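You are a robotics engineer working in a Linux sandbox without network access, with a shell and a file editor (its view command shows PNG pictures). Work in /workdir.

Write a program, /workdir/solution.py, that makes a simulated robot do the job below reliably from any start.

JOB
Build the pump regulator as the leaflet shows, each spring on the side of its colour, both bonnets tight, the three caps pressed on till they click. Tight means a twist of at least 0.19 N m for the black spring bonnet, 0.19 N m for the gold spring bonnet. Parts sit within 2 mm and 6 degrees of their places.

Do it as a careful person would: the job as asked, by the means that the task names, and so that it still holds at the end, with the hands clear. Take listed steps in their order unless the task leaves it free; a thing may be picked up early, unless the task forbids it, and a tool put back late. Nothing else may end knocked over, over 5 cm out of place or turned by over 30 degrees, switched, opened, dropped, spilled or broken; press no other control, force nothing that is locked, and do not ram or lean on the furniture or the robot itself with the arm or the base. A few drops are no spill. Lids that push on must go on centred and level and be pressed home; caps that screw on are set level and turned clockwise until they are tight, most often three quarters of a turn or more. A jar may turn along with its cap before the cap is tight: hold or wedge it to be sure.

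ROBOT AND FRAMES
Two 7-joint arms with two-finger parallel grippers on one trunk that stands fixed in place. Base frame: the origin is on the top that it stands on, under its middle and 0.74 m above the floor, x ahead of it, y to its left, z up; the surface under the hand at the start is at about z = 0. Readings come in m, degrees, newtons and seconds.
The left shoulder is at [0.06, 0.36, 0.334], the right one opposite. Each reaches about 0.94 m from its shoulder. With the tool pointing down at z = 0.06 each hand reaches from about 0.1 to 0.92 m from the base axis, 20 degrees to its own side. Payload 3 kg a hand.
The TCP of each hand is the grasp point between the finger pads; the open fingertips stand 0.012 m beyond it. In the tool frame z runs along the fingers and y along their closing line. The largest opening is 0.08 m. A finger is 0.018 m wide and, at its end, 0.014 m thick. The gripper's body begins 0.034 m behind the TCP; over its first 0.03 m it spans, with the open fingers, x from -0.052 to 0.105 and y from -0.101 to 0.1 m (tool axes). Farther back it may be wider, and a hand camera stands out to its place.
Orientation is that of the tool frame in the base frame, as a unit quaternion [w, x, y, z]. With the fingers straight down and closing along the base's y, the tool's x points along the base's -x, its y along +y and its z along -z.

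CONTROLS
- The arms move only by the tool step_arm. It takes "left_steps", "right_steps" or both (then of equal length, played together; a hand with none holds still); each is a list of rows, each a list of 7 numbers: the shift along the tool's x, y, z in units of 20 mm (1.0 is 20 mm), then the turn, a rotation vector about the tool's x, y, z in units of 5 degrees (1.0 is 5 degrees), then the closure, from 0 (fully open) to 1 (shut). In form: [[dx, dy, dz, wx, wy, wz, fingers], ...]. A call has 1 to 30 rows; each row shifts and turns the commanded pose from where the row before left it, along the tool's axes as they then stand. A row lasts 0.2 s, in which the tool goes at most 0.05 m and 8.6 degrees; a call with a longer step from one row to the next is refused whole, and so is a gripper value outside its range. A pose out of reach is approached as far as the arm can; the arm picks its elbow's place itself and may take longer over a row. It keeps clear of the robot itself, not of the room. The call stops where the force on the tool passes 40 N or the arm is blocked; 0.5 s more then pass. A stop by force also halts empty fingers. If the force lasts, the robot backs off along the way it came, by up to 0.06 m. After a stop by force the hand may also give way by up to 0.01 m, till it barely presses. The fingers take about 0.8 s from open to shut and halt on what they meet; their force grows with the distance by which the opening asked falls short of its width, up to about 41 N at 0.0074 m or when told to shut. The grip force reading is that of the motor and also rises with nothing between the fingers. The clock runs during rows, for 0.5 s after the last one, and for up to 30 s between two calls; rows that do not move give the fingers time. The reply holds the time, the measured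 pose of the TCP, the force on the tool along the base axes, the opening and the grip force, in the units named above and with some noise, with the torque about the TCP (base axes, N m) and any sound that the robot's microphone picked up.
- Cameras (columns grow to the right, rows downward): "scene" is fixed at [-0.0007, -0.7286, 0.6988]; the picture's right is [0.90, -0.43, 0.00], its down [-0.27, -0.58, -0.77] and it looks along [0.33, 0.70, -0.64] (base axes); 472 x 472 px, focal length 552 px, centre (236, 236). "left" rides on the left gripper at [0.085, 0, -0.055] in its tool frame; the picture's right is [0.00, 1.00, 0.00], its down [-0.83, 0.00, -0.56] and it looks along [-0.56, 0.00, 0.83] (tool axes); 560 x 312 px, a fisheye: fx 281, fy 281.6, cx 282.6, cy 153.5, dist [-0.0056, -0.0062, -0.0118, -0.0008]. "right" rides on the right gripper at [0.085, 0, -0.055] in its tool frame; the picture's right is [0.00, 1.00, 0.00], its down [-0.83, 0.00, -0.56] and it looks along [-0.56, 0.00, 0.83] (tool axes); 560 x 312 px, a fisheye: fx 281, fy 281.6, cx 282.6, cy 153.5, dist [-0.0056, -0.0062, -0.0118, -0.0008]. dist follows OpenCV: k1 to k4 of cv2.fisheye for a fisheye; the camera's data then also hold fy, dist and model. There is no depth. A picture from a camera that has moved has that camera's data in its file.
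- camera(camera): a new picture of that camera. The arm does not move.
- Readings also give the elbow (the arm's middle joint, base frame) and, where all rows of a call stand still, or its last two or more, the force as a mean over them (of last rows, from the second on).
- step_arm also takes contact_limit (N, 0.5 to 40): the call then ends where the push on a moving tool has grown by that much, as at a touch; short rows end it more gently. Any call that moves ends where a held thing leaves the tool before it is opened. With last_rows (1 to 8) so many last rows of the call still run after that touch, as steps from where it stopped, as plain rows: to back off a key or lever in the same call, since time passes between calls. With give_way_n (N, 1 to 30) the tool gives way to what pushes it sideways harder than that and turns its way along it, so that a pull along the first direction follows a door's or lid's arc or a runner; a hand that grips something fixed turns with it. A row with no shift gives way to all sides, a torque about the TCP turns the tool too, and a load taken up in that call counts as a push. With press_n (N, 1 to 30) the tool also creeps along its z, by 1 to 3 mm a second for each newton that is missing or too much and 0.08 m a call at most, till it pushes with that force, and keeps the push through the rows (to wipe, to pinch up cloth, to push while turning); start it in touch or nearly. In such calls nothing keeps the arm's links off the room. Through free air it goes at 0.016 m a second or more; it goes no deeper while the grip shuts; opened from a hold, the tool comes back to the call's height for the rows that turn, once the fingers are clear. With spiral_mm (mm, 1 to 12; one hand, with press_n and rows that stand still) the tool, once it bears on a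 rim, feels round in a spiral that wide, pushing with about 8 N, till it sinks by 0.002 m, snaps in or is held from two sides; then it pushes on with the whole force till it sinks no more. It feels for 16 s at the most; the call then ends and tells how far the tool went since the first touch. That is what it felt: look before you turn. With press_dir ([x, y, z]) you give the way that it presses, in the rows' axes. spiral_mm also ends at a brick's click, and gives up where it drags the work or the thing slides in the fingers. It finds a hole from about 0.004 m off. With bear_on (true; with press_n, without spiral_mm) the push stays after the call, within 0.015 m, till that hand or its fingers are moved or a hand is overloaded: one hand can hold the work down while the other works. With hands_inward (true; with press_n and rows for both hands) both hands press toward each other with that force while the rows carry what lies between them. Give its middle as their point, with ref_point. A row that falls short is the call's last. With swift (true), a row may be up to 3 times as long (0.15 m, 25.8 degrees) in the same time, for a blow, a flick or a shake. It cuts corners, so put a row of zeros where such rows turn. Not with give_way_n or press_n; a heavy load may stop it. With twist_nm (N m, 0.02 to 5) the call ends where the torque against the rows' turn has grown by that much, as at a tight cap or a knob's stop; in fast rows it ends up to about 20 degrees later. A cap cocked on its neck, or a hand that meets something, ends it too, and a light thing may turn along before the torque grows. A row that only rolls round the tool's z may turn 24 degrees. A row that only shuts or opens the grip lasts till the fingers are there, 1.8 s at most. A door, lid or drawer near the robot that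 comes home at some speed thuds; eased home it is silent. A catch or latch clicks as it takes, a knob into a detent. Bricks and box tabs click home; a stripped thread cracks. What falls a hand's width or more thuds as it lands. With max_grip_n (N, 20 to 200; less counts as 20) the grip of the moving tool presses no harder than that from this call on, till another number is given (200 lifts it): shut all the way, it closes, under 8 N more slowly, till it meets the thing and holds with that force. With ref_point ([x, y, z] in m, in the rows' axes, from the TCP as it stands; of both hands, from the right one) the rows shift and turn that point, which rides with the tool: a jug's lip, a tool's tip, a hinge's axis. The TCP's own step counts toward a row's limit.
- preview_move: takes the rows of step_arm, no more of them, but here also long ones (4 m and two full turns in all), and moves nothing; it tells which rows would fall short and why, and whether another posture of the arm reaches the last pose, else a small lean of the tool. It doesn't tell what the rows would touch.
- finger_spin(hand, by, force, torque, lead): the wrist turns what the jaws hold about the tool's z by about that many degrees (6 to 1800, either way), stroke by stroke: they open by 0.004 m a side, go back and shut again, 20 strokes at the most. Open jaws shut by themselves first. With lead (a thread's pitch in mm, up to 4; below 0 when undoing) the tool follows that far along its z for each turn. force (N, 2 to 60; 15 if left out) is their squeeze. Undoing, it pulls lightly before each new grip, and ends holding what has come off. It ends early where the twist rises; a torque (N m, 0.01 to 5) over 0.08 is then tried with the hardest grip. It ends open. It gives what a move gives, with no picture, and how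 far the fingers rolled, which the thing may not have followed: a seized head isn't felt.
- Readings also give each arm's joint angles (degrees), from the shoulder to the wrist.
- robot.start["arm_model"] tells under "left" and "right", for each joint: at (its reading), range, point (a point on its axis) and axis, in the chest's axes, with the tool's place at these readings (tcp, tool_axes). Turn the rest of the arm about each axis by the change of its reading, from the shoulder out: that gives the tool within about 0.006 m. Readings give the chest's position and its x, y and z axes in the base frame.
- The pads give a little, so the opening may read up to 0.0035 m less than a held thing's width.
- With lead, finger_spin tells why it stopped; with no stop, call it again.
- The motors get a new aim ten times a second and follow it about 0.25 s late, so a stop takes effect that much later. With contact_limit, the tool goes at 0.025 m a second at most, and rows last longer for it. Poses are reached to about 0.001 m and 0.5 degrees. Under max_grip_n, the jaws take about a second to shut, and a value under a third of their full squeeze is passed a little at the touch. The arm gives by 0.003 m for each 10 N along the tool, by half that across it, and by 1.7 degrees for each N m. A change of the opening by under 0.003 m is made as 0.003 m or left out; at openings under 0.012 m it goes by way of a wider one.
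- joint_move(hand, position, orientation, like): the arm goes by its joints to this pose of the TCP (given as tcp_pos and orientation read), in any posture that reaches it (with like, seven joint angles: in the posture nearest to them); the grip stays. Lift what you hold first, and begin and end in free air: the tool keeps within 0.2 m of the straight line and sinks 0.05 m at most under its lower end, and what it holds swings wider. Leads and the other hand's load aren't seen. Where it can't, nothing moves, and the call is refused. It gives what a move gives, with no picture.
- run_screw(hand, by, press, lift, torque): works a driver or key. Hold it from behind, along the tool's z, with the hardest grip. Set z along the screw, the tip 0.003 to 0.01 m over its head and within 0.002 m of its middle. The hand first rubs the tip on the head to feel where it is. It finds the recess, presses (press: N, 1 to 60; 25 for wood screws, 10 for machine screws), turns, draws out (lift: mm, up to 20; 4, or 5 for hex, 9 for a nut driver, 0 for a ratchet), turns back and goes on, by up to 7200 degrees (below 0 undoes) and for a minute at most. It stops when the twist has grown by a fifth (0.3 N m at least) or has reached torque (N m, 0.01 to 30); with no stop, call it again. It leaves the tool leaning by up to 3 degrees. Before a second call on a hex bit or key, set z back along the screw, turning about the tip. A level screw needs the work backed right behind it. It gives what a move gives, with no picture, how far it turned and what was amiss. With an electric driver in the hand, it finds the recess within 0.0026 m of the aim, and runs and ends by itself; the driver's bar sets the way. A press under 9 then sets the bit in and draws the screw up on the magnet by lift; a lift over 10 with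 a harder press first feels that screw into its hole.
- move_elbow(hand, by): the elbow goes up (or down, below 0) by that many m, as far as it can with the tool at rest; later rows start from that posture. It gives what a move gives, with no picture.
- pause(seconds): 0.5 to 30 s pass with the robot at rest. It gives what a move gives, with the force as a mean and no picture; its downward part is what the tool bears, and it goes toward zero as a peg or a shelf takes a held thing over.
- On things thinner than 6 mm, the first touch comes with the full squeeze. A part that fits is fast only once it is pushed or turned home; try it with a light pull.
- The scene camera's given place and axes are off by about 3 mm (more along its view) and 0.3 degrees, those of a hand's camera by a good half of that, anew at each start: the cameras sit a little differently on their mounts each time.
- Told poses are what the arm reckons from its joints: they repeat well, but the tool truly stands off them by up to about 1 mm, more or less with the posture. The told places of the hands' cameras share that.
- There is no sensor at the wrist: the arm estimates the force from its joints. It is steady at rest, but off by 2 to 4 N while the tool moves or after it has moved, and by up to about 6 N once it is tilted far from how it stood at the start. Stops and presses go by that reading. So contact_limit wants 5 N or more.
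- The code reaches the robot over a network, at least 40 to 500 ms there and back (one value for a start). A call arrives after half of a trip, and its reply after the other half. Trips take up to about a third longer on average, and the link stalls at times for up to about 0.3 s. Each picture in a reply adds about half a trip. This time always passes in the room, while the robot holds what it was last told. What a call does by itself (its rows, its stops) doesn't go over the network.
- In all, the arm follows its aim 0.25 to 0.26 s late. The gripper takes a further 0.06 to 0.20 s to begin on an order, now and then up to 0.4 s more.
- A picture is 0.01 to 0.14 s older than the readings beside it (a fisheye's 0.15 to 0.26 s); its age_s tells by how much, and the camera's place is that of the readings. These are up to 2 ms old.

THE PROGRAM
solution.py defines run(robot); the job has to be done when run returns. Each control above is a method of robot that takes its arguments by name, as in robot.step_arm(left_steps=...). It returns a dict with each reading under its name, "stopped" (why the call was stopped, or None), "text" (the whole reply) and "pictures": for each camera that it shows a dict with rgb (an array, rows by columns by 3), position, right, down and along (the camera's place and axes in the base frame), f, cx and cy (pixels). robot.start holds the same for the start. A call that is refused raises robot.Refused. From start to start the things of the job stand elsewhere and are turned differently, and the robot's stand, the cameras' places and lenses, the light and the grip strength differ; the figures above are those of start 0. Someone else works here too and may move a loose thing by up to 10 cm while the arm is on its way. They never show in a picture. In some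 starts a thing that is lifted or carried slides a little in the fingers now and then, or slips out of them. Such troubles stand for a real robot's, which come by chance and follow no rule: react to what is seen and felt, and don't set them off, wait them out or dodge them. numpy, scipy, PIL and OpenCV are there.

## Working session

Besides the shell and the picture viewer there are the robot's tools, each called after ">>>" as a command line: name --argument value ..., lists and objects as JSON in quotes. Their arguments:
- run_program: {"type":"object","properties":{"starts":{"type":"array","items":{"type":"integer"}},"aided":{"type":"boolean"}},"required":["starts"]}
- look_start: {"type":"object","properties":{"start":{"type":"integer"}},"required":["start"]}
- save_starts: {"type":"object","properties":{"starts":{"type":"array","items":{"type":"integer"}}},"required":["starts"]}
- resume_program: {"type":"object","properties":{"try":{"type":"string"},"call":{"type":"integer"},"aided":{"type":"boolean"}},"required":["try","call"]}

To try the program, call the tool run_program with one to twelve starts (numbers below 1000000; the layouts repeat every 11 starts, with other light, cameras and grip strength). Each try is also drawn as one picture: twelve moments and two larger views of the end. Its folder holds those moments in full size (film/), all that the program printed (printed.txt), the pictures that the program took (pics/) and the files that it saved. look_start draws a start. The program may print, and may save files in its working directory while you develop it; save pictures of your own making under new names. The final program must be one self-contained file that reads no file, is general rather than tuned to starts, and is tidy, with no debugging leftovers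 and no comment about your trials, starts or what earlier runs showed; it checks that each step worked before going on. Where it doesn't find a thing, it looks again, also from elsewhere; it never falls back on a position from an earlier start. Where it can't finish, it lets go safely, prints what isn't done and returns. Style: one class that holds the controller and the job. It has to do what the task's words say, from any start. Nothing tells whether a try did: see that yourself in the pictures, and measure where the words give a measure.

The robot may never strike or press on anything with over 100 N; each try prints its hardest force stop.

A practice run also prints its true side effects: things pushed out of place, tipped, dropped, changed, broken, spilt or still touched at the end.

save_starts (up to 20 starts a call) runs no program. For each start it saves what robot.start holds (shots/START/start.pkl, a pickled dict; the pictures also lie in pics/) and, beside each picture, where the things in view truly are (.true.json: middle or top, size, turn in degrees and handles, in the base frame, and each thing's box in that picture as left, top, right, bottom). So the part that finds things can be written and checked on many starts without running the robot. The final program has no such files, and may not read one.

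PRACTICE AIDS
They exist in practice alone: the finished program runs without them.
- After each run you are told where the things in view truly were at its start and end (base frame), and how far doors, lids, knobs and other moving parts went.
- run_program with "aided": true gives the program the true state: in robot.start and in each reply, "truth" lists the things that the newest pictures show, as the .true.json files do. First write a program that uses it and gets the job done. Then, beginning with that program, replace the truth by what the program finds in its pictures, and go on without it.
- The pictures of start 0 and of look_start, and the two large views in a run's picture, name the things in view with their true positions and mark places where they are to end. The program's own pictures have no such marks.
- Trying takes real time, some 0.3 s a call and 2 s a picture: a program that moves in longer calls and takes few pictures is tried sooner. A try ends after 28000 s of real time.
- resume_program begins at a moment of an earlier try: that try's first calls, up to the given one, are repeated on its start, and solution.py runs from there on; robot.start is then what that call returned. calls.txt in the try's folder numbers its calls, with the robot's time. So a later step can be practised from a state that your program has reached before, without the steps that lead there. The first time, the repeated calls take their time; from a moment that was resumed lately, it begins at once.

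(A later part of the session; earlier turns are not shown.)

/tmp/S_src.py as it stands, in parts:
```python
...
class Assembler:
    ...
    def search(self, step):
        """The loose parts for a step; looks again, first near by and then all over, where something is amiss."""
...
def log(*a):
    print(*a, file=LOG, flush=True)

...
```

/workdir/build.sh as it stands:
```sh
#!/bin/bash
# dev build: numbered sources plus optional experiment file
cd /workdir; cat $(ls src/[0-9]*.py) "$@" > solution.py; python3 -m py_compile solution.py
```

```bash
cd /workdir && cat > dev/high.py <<'EOF'
import glob,re,sys
n=0
for d in sorted(sum((glob.glob('/workdir/runs/%s_start*'%r) for r in sys.argv[1:]),[])):
    L=open(d+'/log.txt').read().replace('np.float64','').split('\n'); held=False; n+=1; last=''
    for i,l in enumerate(L):
        w=l.split()
        if not w: continue
        if w[0]=='=====': step=' '.join(w[1:-1])
        if w[0]=='shut': held=True; last=prevt
        if w[0] in('set','peck','LOST') or 'grasp missed' in l: held=False
        if w[0]=='travel':
            prevt=l
            top=float(re.search(r'top (\S+)',l).group(1))
            if held and top>0.25 and '0.36]' in l: print(d.split('/')[-1],step,'| pick',last[7:200].split('top')[0],last[last.rindex('['):],'|',[x[:70] for x in L[i-2:i]])
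print(n,'runs')
EOF
python3 dev/high.py 038 039 | cut -c1-330
```

```text
038_start71 black spring bonnet 1 | pick right [ 0.4373 -0.393   0.0777] [-131.  -39.    0.]  [-13.7, 8.0, 2.5, 156.2, 100.2, 33.6, 24.5] | ['chosen after 0', 'travel right [ 0.4202 -0.3853  0.0922] [120.  50.   0.] top 0.092 miss']
038_start71 black spring bonnet 1 | pick right [ 0.4373 -0.393   0.0777] [-131.  -39.    0.]  [-13.7, 8.0, 2.5, 156.2, 100.2, 33.6, 24.5] | ['travel right [ 0.4202 -0.3853  0.0922] [120.  50.   0.] top 0.092 miss', 'travel right [ 0.44 -0.44  0.36] [-0.  0.  0.] top 0.36 miss 0.0021 No']
038_start71 gold spring bonnet -1 | pick right [0.3682 0.2211 0.0832] [ 68. -33.  -8.]  [73.6, 62.3, -15.9, 57.3, 4.3, 93.9, -4.5] | ['chosen after 1', 'travel right [0.1417 0.171  0.0919] [120.  56.   0.] top 0.13 miss 0.0']
038_start71 gold spring bonnet -1 | pick right [0.3682 0.2211 0.0832] [ 68. -33.  -8.]  [73.6, 62.3, -15.9, 57.3, 4.3, 93.9, -4.5] | ['travel right [0.1417 0.171  0.0919] [120.  56.   0.] top 0.13 miss 0.0', 'travel right [ 0.44 -0.44  0.36] [-0.  0.  0.] top 0.36 miss 0.0024 No']
038_start73 jet cap 0 | pick left [0.42   0.4901 0.0845] [-170.    0.    0.]  [-46.6, 6.8, 24.5, 158.4, -10.3, 15.9, -182.3] | ['chosen after 0', 'travel left [0.3196 0.1305 0.1206] [-0.  0.  0.] top 0.127 miss 0.0022']
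038_start75 gold spring bonnet -1 | pick left [0.4243 0.2192 0.0882] [-83. -33.  15.]  [8.2, 12.6, 22.6, 146.5, -56.1, 49.8, 0.2] | ['chosen after 1', 'travel left [0.4203 0.2188 0.092 ] [-90.  56.   0.] top 0.092 miss 0.0']
038_start75 gold spring bonnet -1 | pick left [0.4243 0.2192 0.0882] [-83. -33.  15.]  [8.2, 12.6, 22.6, 146.5, -56.1, 49.8, 0.2] | ['travel left [0.4203 0.2188 0.092 ] [-90.  56.   0.] top 0.092 miss 0.0', 'travel left [0.44 0.44 0.36] [-0.  0.  0.] top 0.36 miss 0.0033 None [']
038_start76 black spring bonnet 1 | pick right [ 0.4162 -0.0861  0.0777] [-90. -45.   0.]  [25.9, 15.5, 4.3, 145.6, 99.7, 37.2, 26.5] | ['chosen after 0', 'travel right [ 0.3843 -0.1046  0.0919] [150.  44.   0.] top 0.097 miss']
038_start76 black spring bonnet 1 | pick right [ 0.4162 -0.0861  0.0777] [-90. -45.   0.]  [25.9, 15.5, 4.3, 145.6, 99.7, 37.2, 26.5] | ['travel right [ 0.3843 -0.1046  0.0919] [150.  44.   0.] top 0.097 miss', 'travel right [ 0.44 -0.44  0.36] [-0.  0.  0.] top 0.36 miss 0.0013 No']
038_start77 spring seat -1 | pick right [ 0.383 -0.432  0.074] [-170.    0.    0.]  [21.2, 2.9, -31.3, 167.6, 9.4, 10.3, -209.2] | ['chosen after 0', 'travel right [ 0.3186 -0.1173  0.1298] [-0.  0.  0.] top 0.13 miss 0.0']
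038_start79 green regulator spring -1 | pick left [0.1961 0.5357 0.093 ] [-130.   39.    0.]  [38.6, -14.8, -95.7, 160.5, -18.1, 60.3, -166.6] | ['   arrived 0.0 [-0.3 -0.2 -0.1]', '   shut [0.1962 0.5335 0.033 ] F [-1.2  0.8  0.3] T [-0.18, 0.16, 0.46']
038_start79 green regulator spring -1 | pick left [0.1961 0.5357 0.093 ] [-130.   39.    0.]  [38.6, -14.8, -95.7, 160.5, -18.1, 60.3, -166.6] | ['   shut [0.1962 0.5335 0.033 ] F [-1.2  0.8  0.3] T [-0.18, 0.16, 0.46', 'travel left [0.44 0.44 0.36] [-0.  0.  0.] top 0.36 miss 0.0014 None [']
038_start79 green regulator spring -1 | pick left [0.1961 0.5357 0.093 ] [-130.   39.    0.]  [38.6, -14.8, -95.7, 160.5, -18.1, 60.3, -166.6] | ['chosen after 2', 'travel left [0.4549 0.4898 0.068 ] [-120.   39.    0.] top 0.361 miss ']
038_start79 green regulator spring -1 | pick left [0.1961 0.5357 0.093 ] [-130.   39.    0.]  [38.6, -14.8, -95.7, 160.5, -18.1, 60.3, -166.6] | ['travel left [0.4549 0.4898 0.068 ] [-120.   39.    0.] top 0.361 miss ', 'travel left [0.44 0.44 0.36] [-0.  0.  0.] top 0.36 miss 0.001 None [8']
038_start79 gold spring bonnet -1 | pick left [0.397  0.4286 0.0832] [-17.  33.  -8.]  [65.7, 9.4, -75.8, 163.0, 114.8, 31.9, -132.9] | ['   arrived 0.0 [ 0.2  0.7 -0.3]', '   shut [0.3993 0.4283 0.0229] F [ 0.2 -3.4  0.6] T [0.33, 0.47, 0.08]']
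038_start80 black spring bonnet 1 | pick left [ 0.4128 -0.2239  0.0777] [ 44. -27.   0.]  [40.0, 43.8, 16.7, 97.4, 24.4, 39.8, 77.4] | ['chosen after 0', 'travel left [ 0.3495 -0.1058  0.0932] [-120.   58.    0.] top 0.101 mi']
039_start73 jet cap 0 | pick left [0.4197 0.4898 0.0845] [-170.    0.    0.]  [-47.8, 6.5, 25.6, 158.8, -10.6, 15.5, -182.3] | ['chosen after 0', 'travel left [0.3195 0.1306 0.1214] [-0.  0.  0.] top 0.127 miss 0.002 ']
039_start73 spring seat 1 | pick right [0.4194 0.3978 0.0762] [60. 18.  0.]  [53.7, 69.0, 20.0, 54.5, -27.6, 42.2, 16.2] | ['chosen after 0', 'travel right [ 0.3492 -0.07    0.051 ] [-180.   18.    0.] top 0.114 m']
039_start73 spring seat 1 | pick right [0.4194 0.3978 0.0762] [60. 18.  0.]  [53.7, 69.0, 20.0, 54.5, -27.6, 42.2, 16.2] | ['travel right [ 0.3492 -0.07    0.051 ] [-180.   18.    0.] top 0.114 m', 'travel right [ 0.44 -0.44  0.36] [-0.  0.  0.] top 0.36 miss 0.0029 No']
039_start73 green regulator spring -1 | pick right [0.2609 0.1752 0.0922] [-0. 18.  0.]  [83.4, 25.6, -12.3, 125.3, -27.6, 26.6, 97.0] | ['chosen after 0', 'travel right [0.175  0.1047 0.0671] [-90.  18.   0.] top 0.131 miss 0.']
039_start73 green regulator spring -1 | pick right [0.2609 0.1752 0.0922] [-0. 18.  0.]  [83.4, 25.6, -12.3, 125.3, -27.6, 26.6, 97.0] | ['travel right [0.175  0.1047 0.0671] [-90.  18.   0.] top 0.131 miss 0.', 'travel right [ 0.44 -0.44  0.36] [-0.  0.  0.] top 0.36 miss 0.0017 No']
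039_start81 spring guide -1 | pick right [0.2651 0.1656 0.0872] [-0. 18.  0.]  [88.4, 26.1, -17.9, 127.1, -23.5, 24.0, 93.7] | ['chosen after 0', 'travel right [0.1433 0.0719 0.0624] [-150.   18.    0.] top 0.121 miss']
039_start81 spring guide -1 | pick right [0.2651 0.1656 0.0872] [-0. 18.  0.]  [88.4, 26.1, -17.9, 127.1, -23.5, 24.0, 93.7] | ['travel right [0.1433 0.0719 0.0624] [-150.   18.    0.] top 0.121 miss', 'travel right [ 0.44 -0.44  0.36] [-0.  0.  0.] top 0.36 miss 0.0026 No']
039_start81 gold spring bonnet -1 | pick right [0.1689 0.2126 0.0797] [-43. -33.   0.]  [56.6, 29.6, 20.6, 123.8, 58.0, 23.0, 63.4] | ['chosen after 0', 'travel right [ 0.2796 -0.07    0.0913] [180.  56.   0.] top 0.122 miss']
039_start81 gold spring bonnet -1 | pick right [0.1689 0.2126 0.0797] [-43. -33.   0.]  [56.6, 29.6, 20.6, 123.8, 58.0, 23.0, 63.4] | ['travel right [ 0.2796 -0.07    0.0913] [180.  56.   0.] top 0.122 miss', 'travel right [ 0.44 -0.44  0.36] [-0.  0.  0.] top 0.36 miss 0.0005 No']
039_start82 black spring bonnet 1 | pick right [ 0.4368 -0.3932  0.0777] [-131.  -39.    0.]  [-13.5, 8.0, 2.4, 156.2, 100.7, 32.8, 24.7] | ['chosen after 0', 'travel right [ 0.4198 -0.3846  0.0921] [120.  50.   0.] top 0.092 miss']
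039_start82 black spring bonnet 1 | pick right [ 0.4368 -0.3932  0.0777] [-131.  -39.    0.]  [-13.5, 8.0, 2.4, 156.2, 100.7, 32.8, 24.7] | ['travel right [ 0.4198 -0.3846  0.0921] [120.  50.   0.] top 0.092 miss', 'travel right [ 0.44 -0.44  0.36] [-0.  0.  0.] top 0.36 miss 0.001 Non']
039_start83 spring guide -1 | pick left [0.292  0.503  0.0877] [-150.   26.    0.]  [30.4, 0.5, -61.6, 161.1, -0.2, 44.5, -181.5] | ['   arrived 0.0 [ 0.1  0.6 -0.4]', '   shut [0.2917 0.5025 0.0274] F [-1.1 -0.9  0. ] T [-0.05, -0.05, -0.']
039_start84 spring seat 1 | pick right [0.4189 0.3963 0.0762] [60. 18.  0.]  [53.7, 68.3, 19.6, 55.6, -27.2, 41.6, 16.3] | ['chosen after 0', 'travel right [ 0.3497 -0.07    0.0511] [-180.   18.    0.] top 0.114 m']
039_start84 spring seat 1 | pick right [0.4189 0.3963 0.0762] [60. 18.  0.]  [53.7, 68.3, 19.6, 55.6, -27.2, 41.6, 16.3] | ['travel right [ 0.3497 -0.07    0.0511] [-180.   18.    0.] top 0.114 m', 'travel right [ 0.44 -0.44  0.36] [-0.  0.  0.] top 0.36 miss 0.0011 No']
039_start84 green regulator spring -1 | pick right [0.2607 0.1749 0.0922] [-0. 18.  0.]  [84.7, 25.8, -13.4, 125.0, -27.0, 27.1, 96.6] | ['chosen after 0', 'travel right [0.175  0.1047 0.067 ] [-90.  18.   0.] top 0.13 miss 0.0']
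039_start84 green regulator spring -1 | pick right [0.2607 0.1749 0.0922] [-0. 18.  0.]  [84.7, 25.8, -13.4, 125.0, -27.0, 27.1, 96.6] | ['travel right [0.175  0.1047 0.067 ] [-90.  18.   0.] top 0.13 miss 0.0', 'travel right [ 0.44 -0.44  0.36] [-0.  0.  0.] top 0.36 miss 0.0027 No']
039_start85 black spring bonnet 1 | pick left [0.401  0.1494 0.0877] [ 76. -39. -15.]  [46.5, 9.2, -21.6, 153.7, 98.0, 39.0, 5.1] | ['chosen after 0', 'travel left [0.4151 0.1835 0.0922] [-60.  50.   0.] top 0.129 miss 0.0']
039_start85 black spring bonnet 1 | pick left [0.401  0.1494 0.0877] [ 76. -39. -15.]  [46.5, 9.2, -21.6, 153.7, 98.0, 39.0, 5.1] | ['travel left [0.4151 0.1835 0.0922] [-60.  50.   0.] top 0.129 miss 0.0', 'travel left [0.44 0.44 0.36] [-0.  0.  0.] top 0.36 miss 0.0023 None [']
039_start87 spring seat -1 | pick left [ 0.3438 -0.3569  0.074 ] [120.   0.   0.]  [50.1, 64.8, 31.2, 61.6, -32.4, 61.3, -158.8] | ['chosen after 0', 'travel left [0.3195 0.0322 0.1294] [-0.  0.  0.] top 0.129 miss 0.0015']
039_start87 gold spring bonnet -1 | pick left [0.4203 0.4197 0.124 ] [70.  0.  0.]  [-59.1, -7.3, 53.3, 162.1, 14.5, 23.0, 50.3] | ['   arrived 0.0 [-0.4  0.3  0.1]', '   shut [0.4193 0.4197 0.0642] F [ 0.6  0.1 -0.1] T [0.12, -0.04, 0.31']
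039_start89 green regulator spring -1 | pick right [0.3109 0.3399 0.09  ] [130.   0.   0.]  [46.0, 58.5, 35.4, 73.4, -35.2, 58.5, -43.4] | ['   arrived 0.0 [-0.6  0.7 -0.4]', '   shut [0.3088 0.3411 0.0299] F [4.4 1.6 0.9] T [-0.15, 0.67, -0.13] ']
039_start89 green regulator spring -1 | pick right [0.3109 0.3399 0.09  ] [130.   0.   0.]  [46.0, 58.5, 35.4, 73.4, -35.2, 58.5, -43.4] | ['   shut [0.3088 0.3411 0.0299] F [4.4 1.6 0.9] T [-0.15, 0.67, -0.13] ', 'travel right [ 0.44 -0.44  0.36] [-0.  0.  0.] top 0.36 miss 0.0018 No']
039_start89 green regulator spring -1 | pick right [0.3109 0.3399 0.09  ] [130.   0.   0.]  [46.0, 58.5, 35.4, 73.4, -35.2, 58.5, -43.4] | ['chosen after 0', 'travel right [ 0.3205 -0.1177  0.1509] [-0.  0.  0.] top 0.36 miss 0.0']
039_start89 green regulator spring -1 | pick right [0.3109 0.3399 0.09  ] [130.   0.   0.]  [46.0, 58.5, 35.4, 73.4, -35.2, 58.5, -43.4] | ['travel right [ 0.3205 -0.1177  0.1509] [-0.  0.  0.] top 0.36 miss 0.0', 'travel right [ 0.44 -0.44  0.36] [-0.  0.  0.] top 0.36 miss 0.001 Non']
039_start90 green regulator spring -1 | pick left [0.1983 0.536  0.093 ] [-130.   39.    0.]  [39.3, -13.9, -95.9, 160.6, -17.0, 59.7, -167.3] | ['   arrived 0.0 [-0.5 -1.   0. ]', '   shut [0.1979 0.5339 0.0331] F [-1.2 -0.8  0.2] T [0.26, 0.38, -0.09']
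039_start90 green regulator spring -1 | pick left [0.1983 0.536  0.093 ] [-130.   39.    0.]  [39.3, -13.9, -95.9, 160.6, -17.0, 59.7, -167.3] | ['   shut [0.1979 0.5339 0.0331] F [-1.2 -0.8  0.2] T [0.26, 0.38, -0.09', 'travel left [0.44 0.44 0.36] [-0.  0.  0.] top 0.36 miss 0.0012 None [']
039_start90 green regulator spring -1 | pick left [0.1983 0.536  0.093 ] [-130.   39.    0.]  [39.3, -13.9, -95.9, 160.6, -17.0, 59.7, -167.3] | ['chosen after 2', 'travel left [0.4543 0.4889 0.0681] [-120.   38.    0.] top 0.361 miss ']
039_start90 green regulator spring -1 | pick left [0.1983 0.536  0.093 ] [-130.   39.    0.]  [39.3, -13.9, -95.9, 160.6, -17.0, 59.7, -167.3] | ['travel left [0.4543 0.4889 0.0681] [-120.   38.    0.] top 0.361 miss ', 'travel left [0.44 0.44 0.36] [-0.  0.  0.] top 0.36 miss 0.0013 None [']
039_start90 gold spring bonnet -1 | pick left [0.3983 0.4287 0.0832] [-17.  33.  -8.]  [76.6, -48.6, -101.9, 171.7, 37.9, -26.8, -89.7] | ['   arrived 0.0 [-0.1 -0.2  0.4]', '   shut [0.3988 0.4278 0.0237] F [ 0.8 -0.2  0.2] T [-0.07, 0.29, 0.09']
24 runs
```

```bash
cd /workdir && ./build.sh && rm -rf src_v3 && cp -r src src_v3 && df -h /workdir | tail -1 && du -sh runs
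```

```text
/dev/vda        252G  7.5G   74G  10% /
6.1G	runs
```

>>> run_program --starts '[92,93,94,95,96,97,98,99,100,101,102,103]' --aided true

```text
start 92: the program ran to its end; ended at 1203 s after 618 calls; force stops 0; side effects: none; picture: runs/044_start92/film.png
truly, at the start (base frame, m): pressure spool middle [0.203, -0.002, 0.033], turned -90.0 degrees; spring seat middle [0.303, 0.368, 0.008], turned 18.0 degrees; red regulator spring middle [0.146, 0.07, 0.018], turned 13.0 degrees; spring guide middle [0.269, 0.166, 0.011], turned 136.0 degrees; flow spool middle [0.237, 0.241, 0.027], turned -42.0 degrees; spring seat middle [0.428, -0.083, 0.008], turned -8.0 degrees; green regulator spring middle [0.192, 0.132, 0.018], turned 108.0 degrees; spring guide middle [0.363, 0.429, 0.011], turned 151.0 degrees; damping jet middle [0.227, -0.154, 0.009], turned 170.0 degrees; black spring bonnet middle [0.34, -0.022, 0.017], turned -7.0 degrees; red tamper cap middle [0.307, 0.252, 0.009], turned -89.0 degrees; gold spring bonnet middle [0.158, 0.222, 0.019], turned 137.0 degrees; green tamper cap middle [0.212, 0.082, 0.009], turned -112.0 degrees; jet cap middle [0.139, -0.071, 0.012], turned 41.0 degrees; regulator leaflet middle [0.567, 0.161, 0.133], turned -90.0 degrees; right spool carrier middle [0.23, 0.37, 0.009], turned -90.0 degrees
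truly, at the end (base frame, m): spring seat middle [0.32, 0.082, 0.086], turned 118.0 degrees; spring guide middle [0.321, 0.081, 0.122], turned 166.0 degrees; green regulator spring middle [0.321, 0.082, 0.105], turned -34.0 degrees; black spring bonnet middle [0.32, 0.178, 0.109], turned -172.0 degrees; red tamper cap middle [0.32, 0.178, 0.148], turned 1.0 degrees; gold spring bonnet middle [0.32, 0.082, 0.109], turned -180.0 degrees; green tamper cap middle [0.32, 0.082, 0.148], turned -144.0 degrees; jet cap middle [0.32, 0.13, 0.071], turned -140.0 degrees; valve coil middle [0.363, -0.835, 0.022], turned -90.0 degrees; valve coil middle [0.363, -0.76, 0.022], turned -90.0 degrees; valve coil middle [0.363, -0.91, 0.022], turned -90.0 degrees

start 93: the program ran to its end; ended at 1489 s after 654 calls; force stops 1, the hardest at 46 N; side effects: none; picture: runs/044_start93/film.png
truly, at the start (base frame, m): pressure spool middle [0.098, -0.094, 0.033], turned -92.0 degrees; spring seat middle [0.212, 0.038, 0.008], turned 122.0 degrees; red regulator spring middle [0.208, 0.094, 0.018], turned -122.0 degrees; spring guide middle [0.246, -0.24, 0.011], turned -9.0 degrees; flow spool middle [0.434, 0.412, 0.027], turned -11.0 degrees; spring seat middle [0.02, -0.116, 0.008], turned -58.0 degrees; green regulator spring middle [0.052, 0.199, 0.018], turned 143.0 degrees; spring guide middle [0.129, 0.032, 0.011], turned 46.0 degrees; damping jet middle [0.068, 0.116, 0.009], turned 5.0 degrees; black spring bonnet middle [0.446, -0.382, 0.017], turned 49.0 degrees; red tamper cap middle [0.377, 0.358, 0.009], turned -30.0 degrees; gold spring bonnet middle [0.363, 0.21, 0.019], turned -112.0 degrees; green tamper cap middle [0.319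, -0.093, 0.009], turned -54.0 degrees; jet cap middle [0.389, 0.004, 0.012], turned -16.0 degrees; regulator leaflet middle [0.568, 0.018, 0.133], turned -89.0 degrees
truly, at the end (base frame, m): black spring bonnet middle [0.32, 0.078, 0.109], turned 3.0 degrees; red tamper cap middle [0.32, 0.078, 0.148], turned 90.0 degrees; gold spring bonnet middle [0.32, -0.018, 0.109], turned 12.0 degrees; green tamper cap middle [0.32, -0.018, 0.148], turned -145.0 degrees; jet cap middle [0.32, 0.03, 0.071], turned -7.0 degrees; valve coil middle [0.364, -0.86, 0.022], turned -90.0 degrees; valve coil middle [0.364, -0.935, 0.022], turned -90.0 degrees

start 94: the program ran to its end; ended at 1483 s after 680 calls; force stops 0; side effects: none; picture: runs/044_start94/film.png
truly, at the start (base frame, m): pressure spool middle [0.245, -0.032, 0.033], turned -94.0 degrees; spring seat middle [0.245, 0.04, 0.008], turned 128.0 degrees; red regulator spring middle [0.473, -0.225, 0.018], turned -39.0 degrees; spring guide middle [0.296, -0.159, 0.011], turned -157.0 degrees; flow spool middle [0.222, 0.106, 0.027], turned -44.0 degrees; spring seat middle [0.186, -0.046, 0.008], turned -168.0 degrees; green regulator spring middle [0.426, 0.322, 0.018], turned 107.0 degrees; spring guide middle [0.291, 0.502, 0.011], turned -124.0 degrees; damping jet middle [0.241, 0.15, 0.009], turned 180.0 degrees; black spring bonnet middle [0.338, -0.091, 0.017], turned 161.0 degrees; red tamper cap middle [0.408, 0.48, 0.009], turned -161.0 degrees; gold spring bonnet middle [0.4, 0.098, 0.019], turned 67.0 degrees; jet cap middle [0.206, -0.247, 0.012], turned 58.0 degrees; regulator leaflet middle [0.571, 0.184, 0.133], turned -91.0 degrees; left spool carrier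 middle [0.241, -0.081, 0.009], turned -94.0 degrees
truly, at the end (base frame, m): red tamper cap middle [0.32, 0.178, 0.148], turned 9.0 degrees; valve coil middle [0.363, -0.835, 0.022], turned -90.0 degrees; valve coil middle [0.363, -0.76, 0.022], turned -90.0 degrees; valve coil middle [0.363, -0.91, 0.022], turned -90.0 degrees

start 95: the program ran to its end; ended at 1286 s after 647 calls; force stops 0; side effects: none; picture: runs/044_start95/film.png
truly, at the start (base frame, m): pressure spool middle [0.209, -0.016, 0.033], turned -86.0 degrees; spring seat middle [0.419, 0.396, 0.008], turned -8.0 degrees; red regulator spring middle [0.428, 0.022, 0.018], turned 9.0 degrees; spring guide middle [0.312, -0.173, 0.011], turned 123.0 degrees; flow spool middle [0.383, 0.267, 0.027], turned 20.0 degrees; spring seat middle [0.242, 0.085, 0.008], turned -138.0 degrees; green regulator spring middle [0.261, 0.174, 0.018], turned 70.0 degrees; spring guide middle [0.183, 0.05, 0.011], turned -18.0 degrees; damping jet middle [0.315, 0.008, 0.009], turned 29.0 degrees; black spring bonnet middle [0.133, -0.067, 0.017], turned 66.0 degrees; red tamper cap middle [0.401, 0.345, 0.009], turned 13.0 degrees; gold spring bonnet middle [0.087, 0.155, 0.019], turned 158.0 degrees; green tamper cap middle [0.411, 0.154, 0.009], turned 113.0 degrees; jet cap middle [0.146, 0.433, 0.012], turned 106.0 degrees; regulator leaflet middle [0.574, 0.056, 0.133], turned -88.0 degrees; right spool carrier middle [0.23, 0.37, 0.009], turned -90.0 degrees
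truly, at the end (base frame, m): black spring bonnet middle [0.32, 0.178, 0.109], turned 91.0 degrees; red tamper cap middle [0.32, 0.178, 0.148], turned -78.0 degrees; gold spring bonnet middle [0.32, 0.082, 0.109], turned 165.0 degrees; green tamper cap middle [0.32, 0.082, 0.148], turned -47.0 degrees; jet cap middle [0.32, 0.13, 0.071], turned -125.0 degrees; valve coil middle [0.363, -0.835, 0.022], turned -90.0 degrees; valve coil middle [0.363, -0.76, 0.022], turned -90.0 degrees; valve coil middle [0.363, -0.91, 0.022], turned -90.0 degrees

start 96: the program ran to its end; ended at 1395 s after 676 calls; force stops 1, the hardest at 43 N; side effects: none; picture: runs/044_start96/film.png
truly, at the start (base frame, m): pressure spool middle [0.225, -0.211, 0.033], turned -83.0 degrees; spring seat middle [0.376, 0.257, 0.008], turned 117.0 degrees; red regulator spring middle [0.345, -0.161, 0.018], turned 70.0 degrees; spring guide middle [0.357, -0.355, 0.011], turned 172.0 degrees; flow spool middle [0.316, 0.276, 0.027], turned -5.0 degrees; spring seat middle [0.399, 0.053, 0.008], turned 66.0 degrees; green regulator spring middle [0.335, 0.159, 0.018], turned 35.0 degrees; damping jet middle [0.209, 0.107, 0.009], turned -105.0 degrees; black spring bonnet middle [0.399, 0.134, 0.017], turned -104.0 degrees; red tamper cap middle [0.229, 0.147, 0.009], turned -116.0 degrees; gold spring bonnet middle [0.237, 0.007, 0.019], turned -105.0 degrees; green tamper cap middle [0.376, -0.245, 0.009], turned -94.0 degrees; jet cap middle [0.171, -0.02, 0.012], turned 14.0 degrees; regulator leaflet middle [0.567, 0.135, 0.133], turned -94.0 degrees; left spool carrier middle [0.231, -0.261, 0.009], turned -83.0 degrees
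truly, at the end (base frame, m): black spring bonnet middle [0.32, 0.078, 0.109], turned 138.0 degrees; red tamper cap middle [0.32, 0.078, 0.148], turned -116.0 degrees; gold spring bonnet middle [0.32, -0.018, 0.109], turned 3.0 degrees; green tamper cap middle [0.32, -0.018, 0.148], turned -97.0 degrees; jet cap middle [0.32, 0.03, 0.071], turned 173.0 degrees; valve coil middle [0.364, -0.86, 0.022], turned -90.0 degrees; valve coil middle [0.364, -0.935, 0.022], turned -90.0 degrees

start 97: the program ran to its end; ended at 1912 s after 934 calls; force stops 0; side effects: none; picture: runs/044_start97/film.png
truly, at the start (base frame, m): pressure spool middle [0.173, -0.227, 0.033], turned -76.0 degrees; spring seat middle [0.114, 0.199, 0.008], turned -68.0 degrees; red regulator spring middle [0.159, -0.062, 0.018], turned -148.0 degrees; spring guide middle [0.13, -0.151, 0.011], turned 72.0 degrees; flow spool middle [0.379, 0.071, 0.027], turned 73.0 degrees; spring seat middle [0.277, -0.261, 0.008], turned 24.0 degrees; green regulator spring middle [0.252, 0.025, 0.018], turned 27.0 degrees; spring guide middle [0.309, 0.058, 0.011], turned -119.0 degrees; damping jet middle [0.379, -0.05, 0.009], turned -115.0 degrees; black spring bonnet middle [0.452, -0.343, 0.017], turned 59.0 degrees; red tamper cap middle [0.161, 0.177, 0.009], turned 148.0 degrees; gold spring bonnet middle [0.424, 0.233, 0.019], turned 97.0 degrees; green tamper cap middle [0.113, -0.081, 0.009], turned 158.0 degrees; jet cap middle [0.421, 0.029, 0.012], turned -164.0 degrees; regulator leaflet middle [0.574, -0.039, 0.133], turned -88.0 degrees
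truly, at the end (base frame, m): black spring bonnet middle [0.32, -0.022, 0.109], turned 121.0 degrees; red tamper cap middle [0.32, -0.022, 0.148], turned 17.0 degrees; gold spring bonnet middle [0.32, -0.118, 0.109], turned 76.0 degrees; green tamper cap middle [0.32, -0.118, 0.148], turned -1.0 degrees; jet cap middle [0.32, -0.07, 0.071], turned -81.0 degrees; valve coil middle [0.364, -0.96, 0.022], turned -90.0 degrees

start 98: the program ran to its end; ended at 1457 s after 691 calls; force stops 0; side effects: none; picture: runs/044_start98/film.png
truly, at the start (base frame, m): pressure spool middle [0.249, 0.015, 0.033], turned -104.0 degrees; spring seat middle [0.121, 0.085, 0.008], turned -143.0 degrees; red regulator spring middle [0.335, -0.071, 0.018], turned -73.0 degrees; spring guide middle [0.192, 0.12, 0.011], turned -51.0 degrees; flow spool middle [0.296, 0.329, 0.027], turned 151.0 degrees; spring seat middle [0.344, -0.357, 0.008], turned 9.0 degrees; green regulator spring middle [0.279, 0.476, 0.018], turned -141.0 degrees; spring guide middle [0.38, 0.091, 0.011], turned 5.0 degrees; damping jet middle [0.15, 0.236, 0.009], turned -158.0 degrees; black spring bonnet middle [0.39, -0.034, 0.017], turned -83.0 degrees; red tamper cap middle [0.11, 0.207, 0.009], turned -79.0 degrees; gold spring bonnet middle [0.358, 0.425, 0.019], turned 152.0 degrees; green tamper cap middle [0.375, -0.163, 0.009], turned 2.0 degrees; jet cap middle [0.394, 0.222, 0.012], turned -16.0 degrees; regulator leaflet middle [0.577, 0.132, 0.133], turned -91.0 degrees; right spool carrier middle [0.23, 0.32, 0.009], turned -90.0 degrees
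truly, at the end (base frame, m): black spring bonnet middle [0.32, 0.128, 0.109], turned -43.0 degrees; red tamper cap middle [0.32, 0.128, 0.148], turned -169.0 degrees; gold spring bonnet middle [0.32, 0.032, 0.109], turned -18.0 degrees; green tamper cap middle [0.32, 0.032, 0.148], turned 0.0 degrees; jet cap middle [0.32, 0.08, 0.071], turned -15.0 degrees; valve coil middle [0.363, -0.81, 0.022], turned -90.0 degrees; valve coil middle [0.363, -0.885, 0.022], turned -90.0 degrees; valve coil middle [0.363, -0.96, 0.022], turned -90.0 degrees

start 99: the program ran to its end; ended at 1230 s after 643 calls; force stops 0; side effects: none; picture: runs/044_start99/film.png
truly, at the start (base frame, m): pressure spool middle [0.358, -0.251, 0.033], turned -116.0 degrees; red regulator spring middle [0.407, -0.116, 0.018], turned -119.0 degrees; spring guide middle [0.38, -0.009, 0.011], turned 116.0 degrees; spring seat middle [0.384, -0.433, 0.008], turned -42.0 degrees; green regulator spring middle [0.345, 0.261, 0.018], turned -58.0 degrees; spring guide middle [0.511, 0.268, 0.011], turned -91.0 degrees; damping jet middle [0.087, -0.01, 0.009], turned 144.0 degrees; black spring bonnet middle [0.281, -0.265, 0.018], turned -162.0 degrees; red tamper cap middle [0.283, 0.082, 0.009], turned 28.0 degrees; gold spring bonnet middle [0.208, 0.021, 0.019], turned 168.0 degrees; green tamper cap middle [0.257, -0.073, 0.009], turned -119.0 degrees; jet cap middle [0.304, 0.132, 0.012], turned 30.0 degrees; regulator leaflet middle [0.578, -0.131, 0.133], turned -92.0 degrees; left spool carrier middle [0.336, -0.295, 0.009], turned -116.0 degrees
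truly, at the end (base frame, m): black spring bonnet middle [0.32, -0.022, 0.109], turned 29.0 degrees; red tamper cap middle [0.32, -0.022, 0.148], turned 68.0 degrees; gold spring bonnet middle [0.32, -0.118, 0.109], turned -38.0 degrees; green tamper cap middle [0.32, -0.118, 0.148], turned 57.0 degrees; jet cap middle [0.32, -0.07, 0.071], turned 11.0 degrees; valve coil middle [0.364, -0.96, 0.022], turned -90.0 degrees

start 100: the program ran to its end; ended at 1257 s after 660 calls; force stops 0; side effects: none; picture: runs/044_start100/film.png
truly, at the start (base frame, m): pressure spool middle [0.254, -0.275, 0.033], turned -102.0 degrees; flow spool middle [0.385, -0.065, 0.027], turned 112.0 degrees; spring seat middle [0.371, -0.368, 0.008], turned 28.0 degrees; green regulator spring middle [0.311, 0.34, 0.018], turned -76.0 degrees; spring guide middle [0.249, -0.165, 0.011], turned -31.0 degrees; damping jet middle [0.222, -0.125, 0.009], turned -103.0 degrees; black spring bonnet middle [0.485, -0.312, 0.017], turned -33.0 degrees; gold spring bonnet middle [0.245, -0.017, 0.019], turned 78.0 degrees; green tamper cap middle [0.102, -0.209, 0.009], turned 111.0 degrees; regulator leaflet middle [0.534, -0.001, 0.133], turned -92.0 degrees; left spool carrier middle [0.243, -0.324, 0.009], turned -102.0 degrees
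truly, at the end (base frame, m): black spring bonnet middle [0.32, -0.022, 0.109], turned 78.0 degrees; red tamper cap middle [0.32, -0.022, 0.148], turned -54.0 degrees; gold spring bonnet middle [0.32, -0.118, 0.109], turned -17.0 degrees; green tamper cap middle [0.32, -0.118, 0.148], turned -159.0 degrees; jet cap middle [0.32, -0.07, 0.071], turned 148.0 degrees; valve coil middle [0.364, -0.96, 0.022], turned -90.0 degrees

start 101: the program ran to its end; ended at 1365 s after 677 calls; force stops 0; side effects: none; picture: runs/044_start101/film.png
truly, at the start (base frame, m): pressure spool middle [0.23, -0.06, 0.033], turned -90.0 degrees; spring seat middle [0.088, 0.141, 0.008], turned 130.0 degrees; red regulator spring middle [0.285, -0.187, 0.018], turned -39.0 degrees; spring guide middle [0.424, -0.199, 0.011], turned 77.0 degrees; flow spool middle [0.084, 0.208, 0.027], turned -162.0 degrees; spring seat middle [0.205, 0.194, 0.008], turned -112.0 degrees; green regulator spring middle [0.198, 0.535, 0.018], turned 116.0 degrees; spring guide middle [0.382, 0.195, 0.011], turned 126.0 degrees; damping jet middle [0.263, 0.042, 0.009], turned 145.0 degrees; black spring bonnet middle [0.328, -0.052, 0.017], turned -137.0 degrees; red tamper cap middle [0.023, 0.205, 0.009], turned 101.0 degrees; gold spring bonnet middle [0.411, 0.423, 0.019], turned -17.0 degrees; green tamper cap middle [0.256, 0.193, 0.009], turned 107.0 degrees; jet cap middle [0.133, 0.244, 0.012], turned -94.0 degrees; regulator leaflet middle [0.564, 0.136, 0.133], turned -92.0 degrees; right spool carrier middle [0.23, 0.37, 0.009], turned -90.0 degrees
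truly, at the end (base frame, m): spring seat middle [0.32, 0.082, 0.086], turned -110.0 degrees; green regulator spring middle [0.32, 0.082, 0.105], turned -84.0 degrees; spring guide middle [0.32, 0.082, 0.122], turned -64.0 degrees; black spring bonnet middle [0.32, 0.178, 0.109], turned 124.0 degrees; red tamper cap middle [0.32, 0.178, 0.148], turned 11.0 degrees; gold spring bonnet middle [0.32, 0.082, 0.109], turned -9.0 degrees; green tamper cap middle [0.32, 0.082, 0.148], turned -152.0 degrees; jet cap middle [0.32, 0.13, 0.071], turned 157.0 degrees; valve coil middle [0.363, -0.835, 0.022], turned -90.0 degrees; valve coil middle [0.363, -0.76, 0.022], turned -90.0 degrees; valve coil middle [0.363, -0.91, 0.022], turned -90.0 degrees

start 102: the program ran to its end; ended at 1252 s after 634 calls; force stops 1, the hardest at 40 N; side effects: none; picture: runs/044_start102/film.png
truly, at the start (base frame, m): pressure spool middle [0.259, -0.068, 0.033], turned -85.0 degrees; spring seat middle [0.228, 0.122, 0.008], turned -83.0 degrees; red regulator spring middle [0.41, -0.045, 0.018], turned 111.0 degrees; spring guide middle [0.323, -0.289, 0.011], turned 54.0 degrees; flow spool middle [0.296, 0.258, 0.027], turned 115.0 degrees; spring seat middle [0.202, -0.202, 0.008], turned -116.0 degrees; green regulator spring middle [0.176, 0.069, 0.018], turned -104.0 degrees; spring guide middle [0.478, 0.278, 0.011], turned 43.0 degrees; damping jet middle [0.155, 0.019, 0.009], turned -60.0 degrees; black spring bonnet middle [0.401, -0.235, 0.017], turned -135.0 degrees; red tamper cap middle [0.368, 0.311, 0.009], turned 65.0 degrees; gold spring bonnet middle [0.094, 0.179, 0.019], turned -101.0 degrees; green tamper cap middle [0.195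, -0.09, 0.009], turned 111.0 degrees; jet cap middle [0.118, 0.007, 0.012], turned 10.0 degrees; regulator leaflet middle [0.56, 0.028, 0.133], turned -91.0 degrees; left spool carrier middle [0.263, -0.118, 0.009], turned -85.0 degrees
truly, at the end (base frame, m): black spring bonnet middle [0.32, 0.178, 0.109], turned 84.0 degrees; red tamper cap middle [0.32, 0.178, 0.148], turned 46.0 degrees; gold spring bonnet middle [0.32, 0.082, 0.109], turned -99.0 degrees; green tamper cap middle [0.32, 0.082, 0.148], turned -39.0 degrees; jet cap middle [0.32, 0.13, 0.071], turned 141.0 degrees; valve coil middle [0.363, -0.835, 0.022], turned -90.0 degrees; valve coil middle [0.363, -0.76, 0.022], turned -90.0 degrees; valve coil middle [0.363, -0.91, 0.022], turned -90.0 degrees

start 103: the program ran to its end; ended at 1310 s after 633 calls; force stops 0; side effects: none; picture: runs/044_start103/film.png
truly, at the start (base frame, m): pressure spool middle [0.203, -0.002, 0.033], turned -90.0 degrees; spring seat middle [0.303, 0.368, 0.008], turned 18.0 degrees; red regulator spring middle [0.146, 0.07, 0.018], turned 13.0 degrees; spring guide middle [0.268, 0.166, 0.011], turned 136.0 degrees; flow spool middle [0.237, 0.241, 0.027], turned -42.0 degrees; spring seat middle [0.428, -0.083, 0.008], turned -8.0 degrees; green regulator spring middle [0.192, 0.132, 0.018], turned 108.0 degrees; spring guide middle [0.363, 0.429, 0.011], turned 151.0 degrees; damping jet middle [0.227, -0.154, 0.009], turned 170.0 degrees; black spring bonnet middle [0.34, -0.022, 0.017], turned -7.0 degrees; red tamper cap middle [0.307, 0.252, 0.009], turned -89.0 degrees; gold spring bonnet middle [0.158, 0.222, 0.019], turned 137.0 degrees; green tamper cap middle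 [0.212, 0.082, 0.009], turned -112.0 degrees; jet cap middle [0.139, -0.071, 0.012], turned 41.0 degrees; regulator leaflet middle [0.567, 0.161, 0.133], turned -90.0 degrees; right spool carrier middle [0.23, 0.37, 0.009], turned -90.0 degrees
truly, at the end (base frame, m): spring seat middle [0.32, 0.082, 0.086], turned -146.0 degrees; spring guide middle [0.32, 0.083, 0.122], turned 96.0 degrees; green regulator spring middle [0.32, 0.083, 0.105], turned -33.0 degrees; black spring bonnet middle [0.32, 0.178, 0.109], turned -26.0 degrees; red tamper cap middle [0.32, 0.178, 0.148], turned 2.0 degrees; gold spring bonnet middle [0.32, 0.082, 0.109], turned -130.0 degrees; green tamper cap middle [0.32, 0.082, 0.148], turned -100.0 degrees; jet cap middle [0.32, 0.13, 0.071], turned -142.0 degrees; valve coil middle [0.364, -0.835, 0.022], turned -90.0 degrees; valve coil middle [0.364, -0.76, 0.022], turned -90.0 degrees; valve coil middle [0.364, -0.91, 0.022], turned -90.0 degrees
```

```bash
cd /workdir && python3 dev/sum.py 044 && diff -rq src src_v3; ls runs | tail -3
```

```text
## 044_start100 L1 end 1257.2 cal [0.77, 0.78] press ['16', '23', '23'] spin [1396, 1441] pecks {}
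   low {'sits guide': 0.46, 'shows guide': 0.48}
    damping jet 0 : something has been moved, LR
    gold spring bonnet -1 : set-0.4, set-0.3
    green tamper cap -1 : CLINGS
## 044_start101 L2 end 1364.9 cal [0.76, 0.76] press ['16', '23', '16'] spin [1451, 1622] pecks {}
   low {'sits guide': 0.35, 'shows guide': 0.49}
## 044_start102 L3 end 1251.6 cal [0.75, 0.76] press ['16', '23', '23'] spin [1399, 1391] pecks {}
   low {'sits guide': 0.49, 'sits bonnet': 0.44}
    gold spring bonnet -1 : set0.1, lies a little otherwise, set0.9, FORCE peck 40
## 044_start103 L4 end 1310.4 cal [0.75, 0.77] press ['16', '16', '23'] spin [1496, 1391] pecks {}
   low {'confirm': 0.46, 'sits guide': 0.38, 'sits bonnet': 0.48}
    green tamper cap -1 : CLINGS
## 044_start92 L4 end 1203.2 cal [0.75, 0.76] press ['16', '16', '16'] spin [1395, 1391] pecks {}
   low {'sits guide': 0.43}
## 044_start93 L5 end 1488.8 cal [0.76, 0.77] press ['16', '16', '16'] spin [1393, 1396] pecks {}
   low {'sits guide': 0.38}
    pressure spool 1 : FORCE spiral 46
    spring seat 1 : the grasp missed, LR, set-0.2
## 044_start94 L6 end 1483.2 cal [0.76, 0.76] press ['16', '23', '16'] spin [1451, 1395] pecks {}
   low {'sits seat': 0.46, 'sits guide': 0.39}
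    gold spring bonnet -1 : set0.1, set1.3
## 044_start95 L7 end 1285.6 cal [0.76, 0.75] press ['16', '23', '23'] spin [1399, 1396] pecks {}
   low {'sits guide': 0.47}
## 044_start96 L8 end 1395.0 cal [0.77, 0.77] press ['23', '23', '23'] spin [1396, 1446] pecks {}
   low {'sits guide': 0.37}
    red regulator spring 1 : something has been moved, LR
    gold spring bonnet -1 : set-0.1, lies a little otherwise, set-0.2, LOST, has slipped out, LR, FORCE spin 43, the bonnet is not tight yet
## 044_start97 L9 end 1912.1 cal [0.75, 0.77] press ['23', '23', '23'] spin [1396, 1402] pecks {'green regulator spring -1': 6}
   low {'confirm': 0.47, 'sits guide': 0.34}
    jet cap 0 : LOST, has slipped out, LR, set-0.4
    flow spool -1 : LOST, has slipped out, LR, LOST, has slipped out, LR
    spring seat 1 : LOST, has slipped out, LR
    spring seat -1 : is out of reach, LR, is out of reach, LR, set0.3, lies a little otherwise, lies a little otherwise, lies a little otherwise, lies a little otherwise, lies a little otherwise, lies a little otherwise, lies a little otherwise, lies a little otherwise, lies a little otherwise, lies a little otherwise, is not as it seemed, LR, set0.6, set0.4
## 044_start98 L10 end 1456.3 cal [0.75, 0.74] press ['23', '16', '23'] spin [1441, 1632] pecks {}
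   low {'sits guide': 0.41, 'sits bonnet': 0.48}
    jet cap 0 : CLINGS
    spring seat 1 : something has been moved, LR
    black spring bonnet 1 : set-1.1, lies a little otherwise, set-4.2
    green tamper cap -1 : CLINGS
## 044_start99 L0 end 1229.8 cal [0.75, 0.77] press ['23', '23', '23'] spin [1472, 1409] pecks {}
   low {'sits guide': 0.4}
    damping jet 0 : lies a little otherwise, set-0.3
    gold spring bonnet -1 : set-0.6, set1.3
044_start97
044_start98
044_start99
```

```bash
cd /workdir; ls; wc -l src/*.py; grep -B6 -A3 CLINGS runs/044_start98/log.txt | cut -c1-220
```

```text
__pycache__
build.sh
dev
final.py
pics
runs
shots
solution.py
src
src_v1
src_v2
src_v3
start0
    92 src/00_head.py
   661 src/10_core.py
   205 src/20_see.py
   282 src/30_find.py
   559 src/40_job.py
    35 src/99_dev.py
    15 src/exp1.py
    33 src/exp2.py
    24 src/exp3.py
    22 src/exp4.py
    23 src/exp5.py
    51 src/exp6.py
     8 src/exp7.py
    10 src/exp8.py
    10 src/exp9.py
   162 src/proto.py
  2192 total
   sits jet cap 0.71 [-0.  -0.2  0.8] w 0.0171 0.0171
         truth jet cap upright [0.32   0.0796 0.1063] err [-0.  -0.4  0.3] tilt 0 age 0
   peck (0, 0) sunk 7.7 of 3.0 [0.3199 0.08   0.0845] F [-0.6  1.9  2.3] T [-0.07, -0.19, 0.15] w 0.0171 20.9 stopped in row 9 (right hand): the force on the tool changed by as much as was asked; the commanded pose now l
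   press 16 [0.3204 0.0804 0.0841] F [-0.8 -2.7 16.3] T [-0.15, -0.11, 0.23] w 0.0171 20.9 None t 325.5
   heard snap
   press 23 [0.3204 0.08   0.0825] F [-5.1 -5.  22.1] T [-0.18, -0.11, 0.14] w 0.0171 20.8 None t 327.9
   CLINGS [0.3201 0.08   0.0793] F [-0.8  2.8  1. ] T [-0.14, -0.29, -0.05] w 0.0309 0.0 stopped in row 2 (right hand): the force on the tool changed by as much as was asked; the commanded pose now lies on the row's line
===== pressure spool 1 336.8
  try 0.0 right [0.2486 0.0151 0.052 ] [30  0  0] 0.028
chosen after 0
--
   peck (0, 0) sunk 2.5 of 6.5 [0.3203 0.0318 0.1655] F [1.3 0.1 1.1] T [-0.06, 0.07, 0.05] w 0.024 21.1 stopped in row 6 (left hand): the force on the tool changed by as much as was asked; the commanded pose now lies on
   spiral sunk 10.6 [0.3204 0.0317 0.1574] F [2.5 0.7 0.6] T [-0.08, 0.15, 0.06] w 0.024 20.4 stopped in row 2 (left hand): it sank and bears again, or is held from two sides; the commanded pose is now the measured one t
    ['the left tool went since the first touch: [-0.0003, 0.0005, 0.0002]', 'stopped in row 2 (left hand): it sank and bears again, or is held from two sides; the commanded pose is now the measured one']
   press 16 [0.3209 0.0314 0.157 ] F [ 1.4  1.5 14.5] T [0.08, 0.15, 0.09] w 0.024 20.7 None t 1433.1
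   heard snap
   press 23 [0.3216 0.0318 0.1514] F [-0.7  7.7 23.3] T [0.15, 0.28, 0.08] w 0.0243 20.3 None t 1435.4
   CLINGS [0.3212 0.032  0.1507] F [1.7 0.9 2.6] T [-0.04, 0.17, 0.09] w 0.0384 0.2 stopped in row 2 (left hand): the force on the tool changed by as much as was asked; the commanded pose now lies on the row's line, as f
travel left [0.3207 0.0794 0.2   ] [-0.  0.  0.] top 0.2 miss 0.0008 None [23.6, -16.9, 25.1, 157.7, 11.5, 38.3, 38.4]
  [pic 94 views_from t=1448.3]
   shows jet cap 0.89 [np.float64(0.87)]
```

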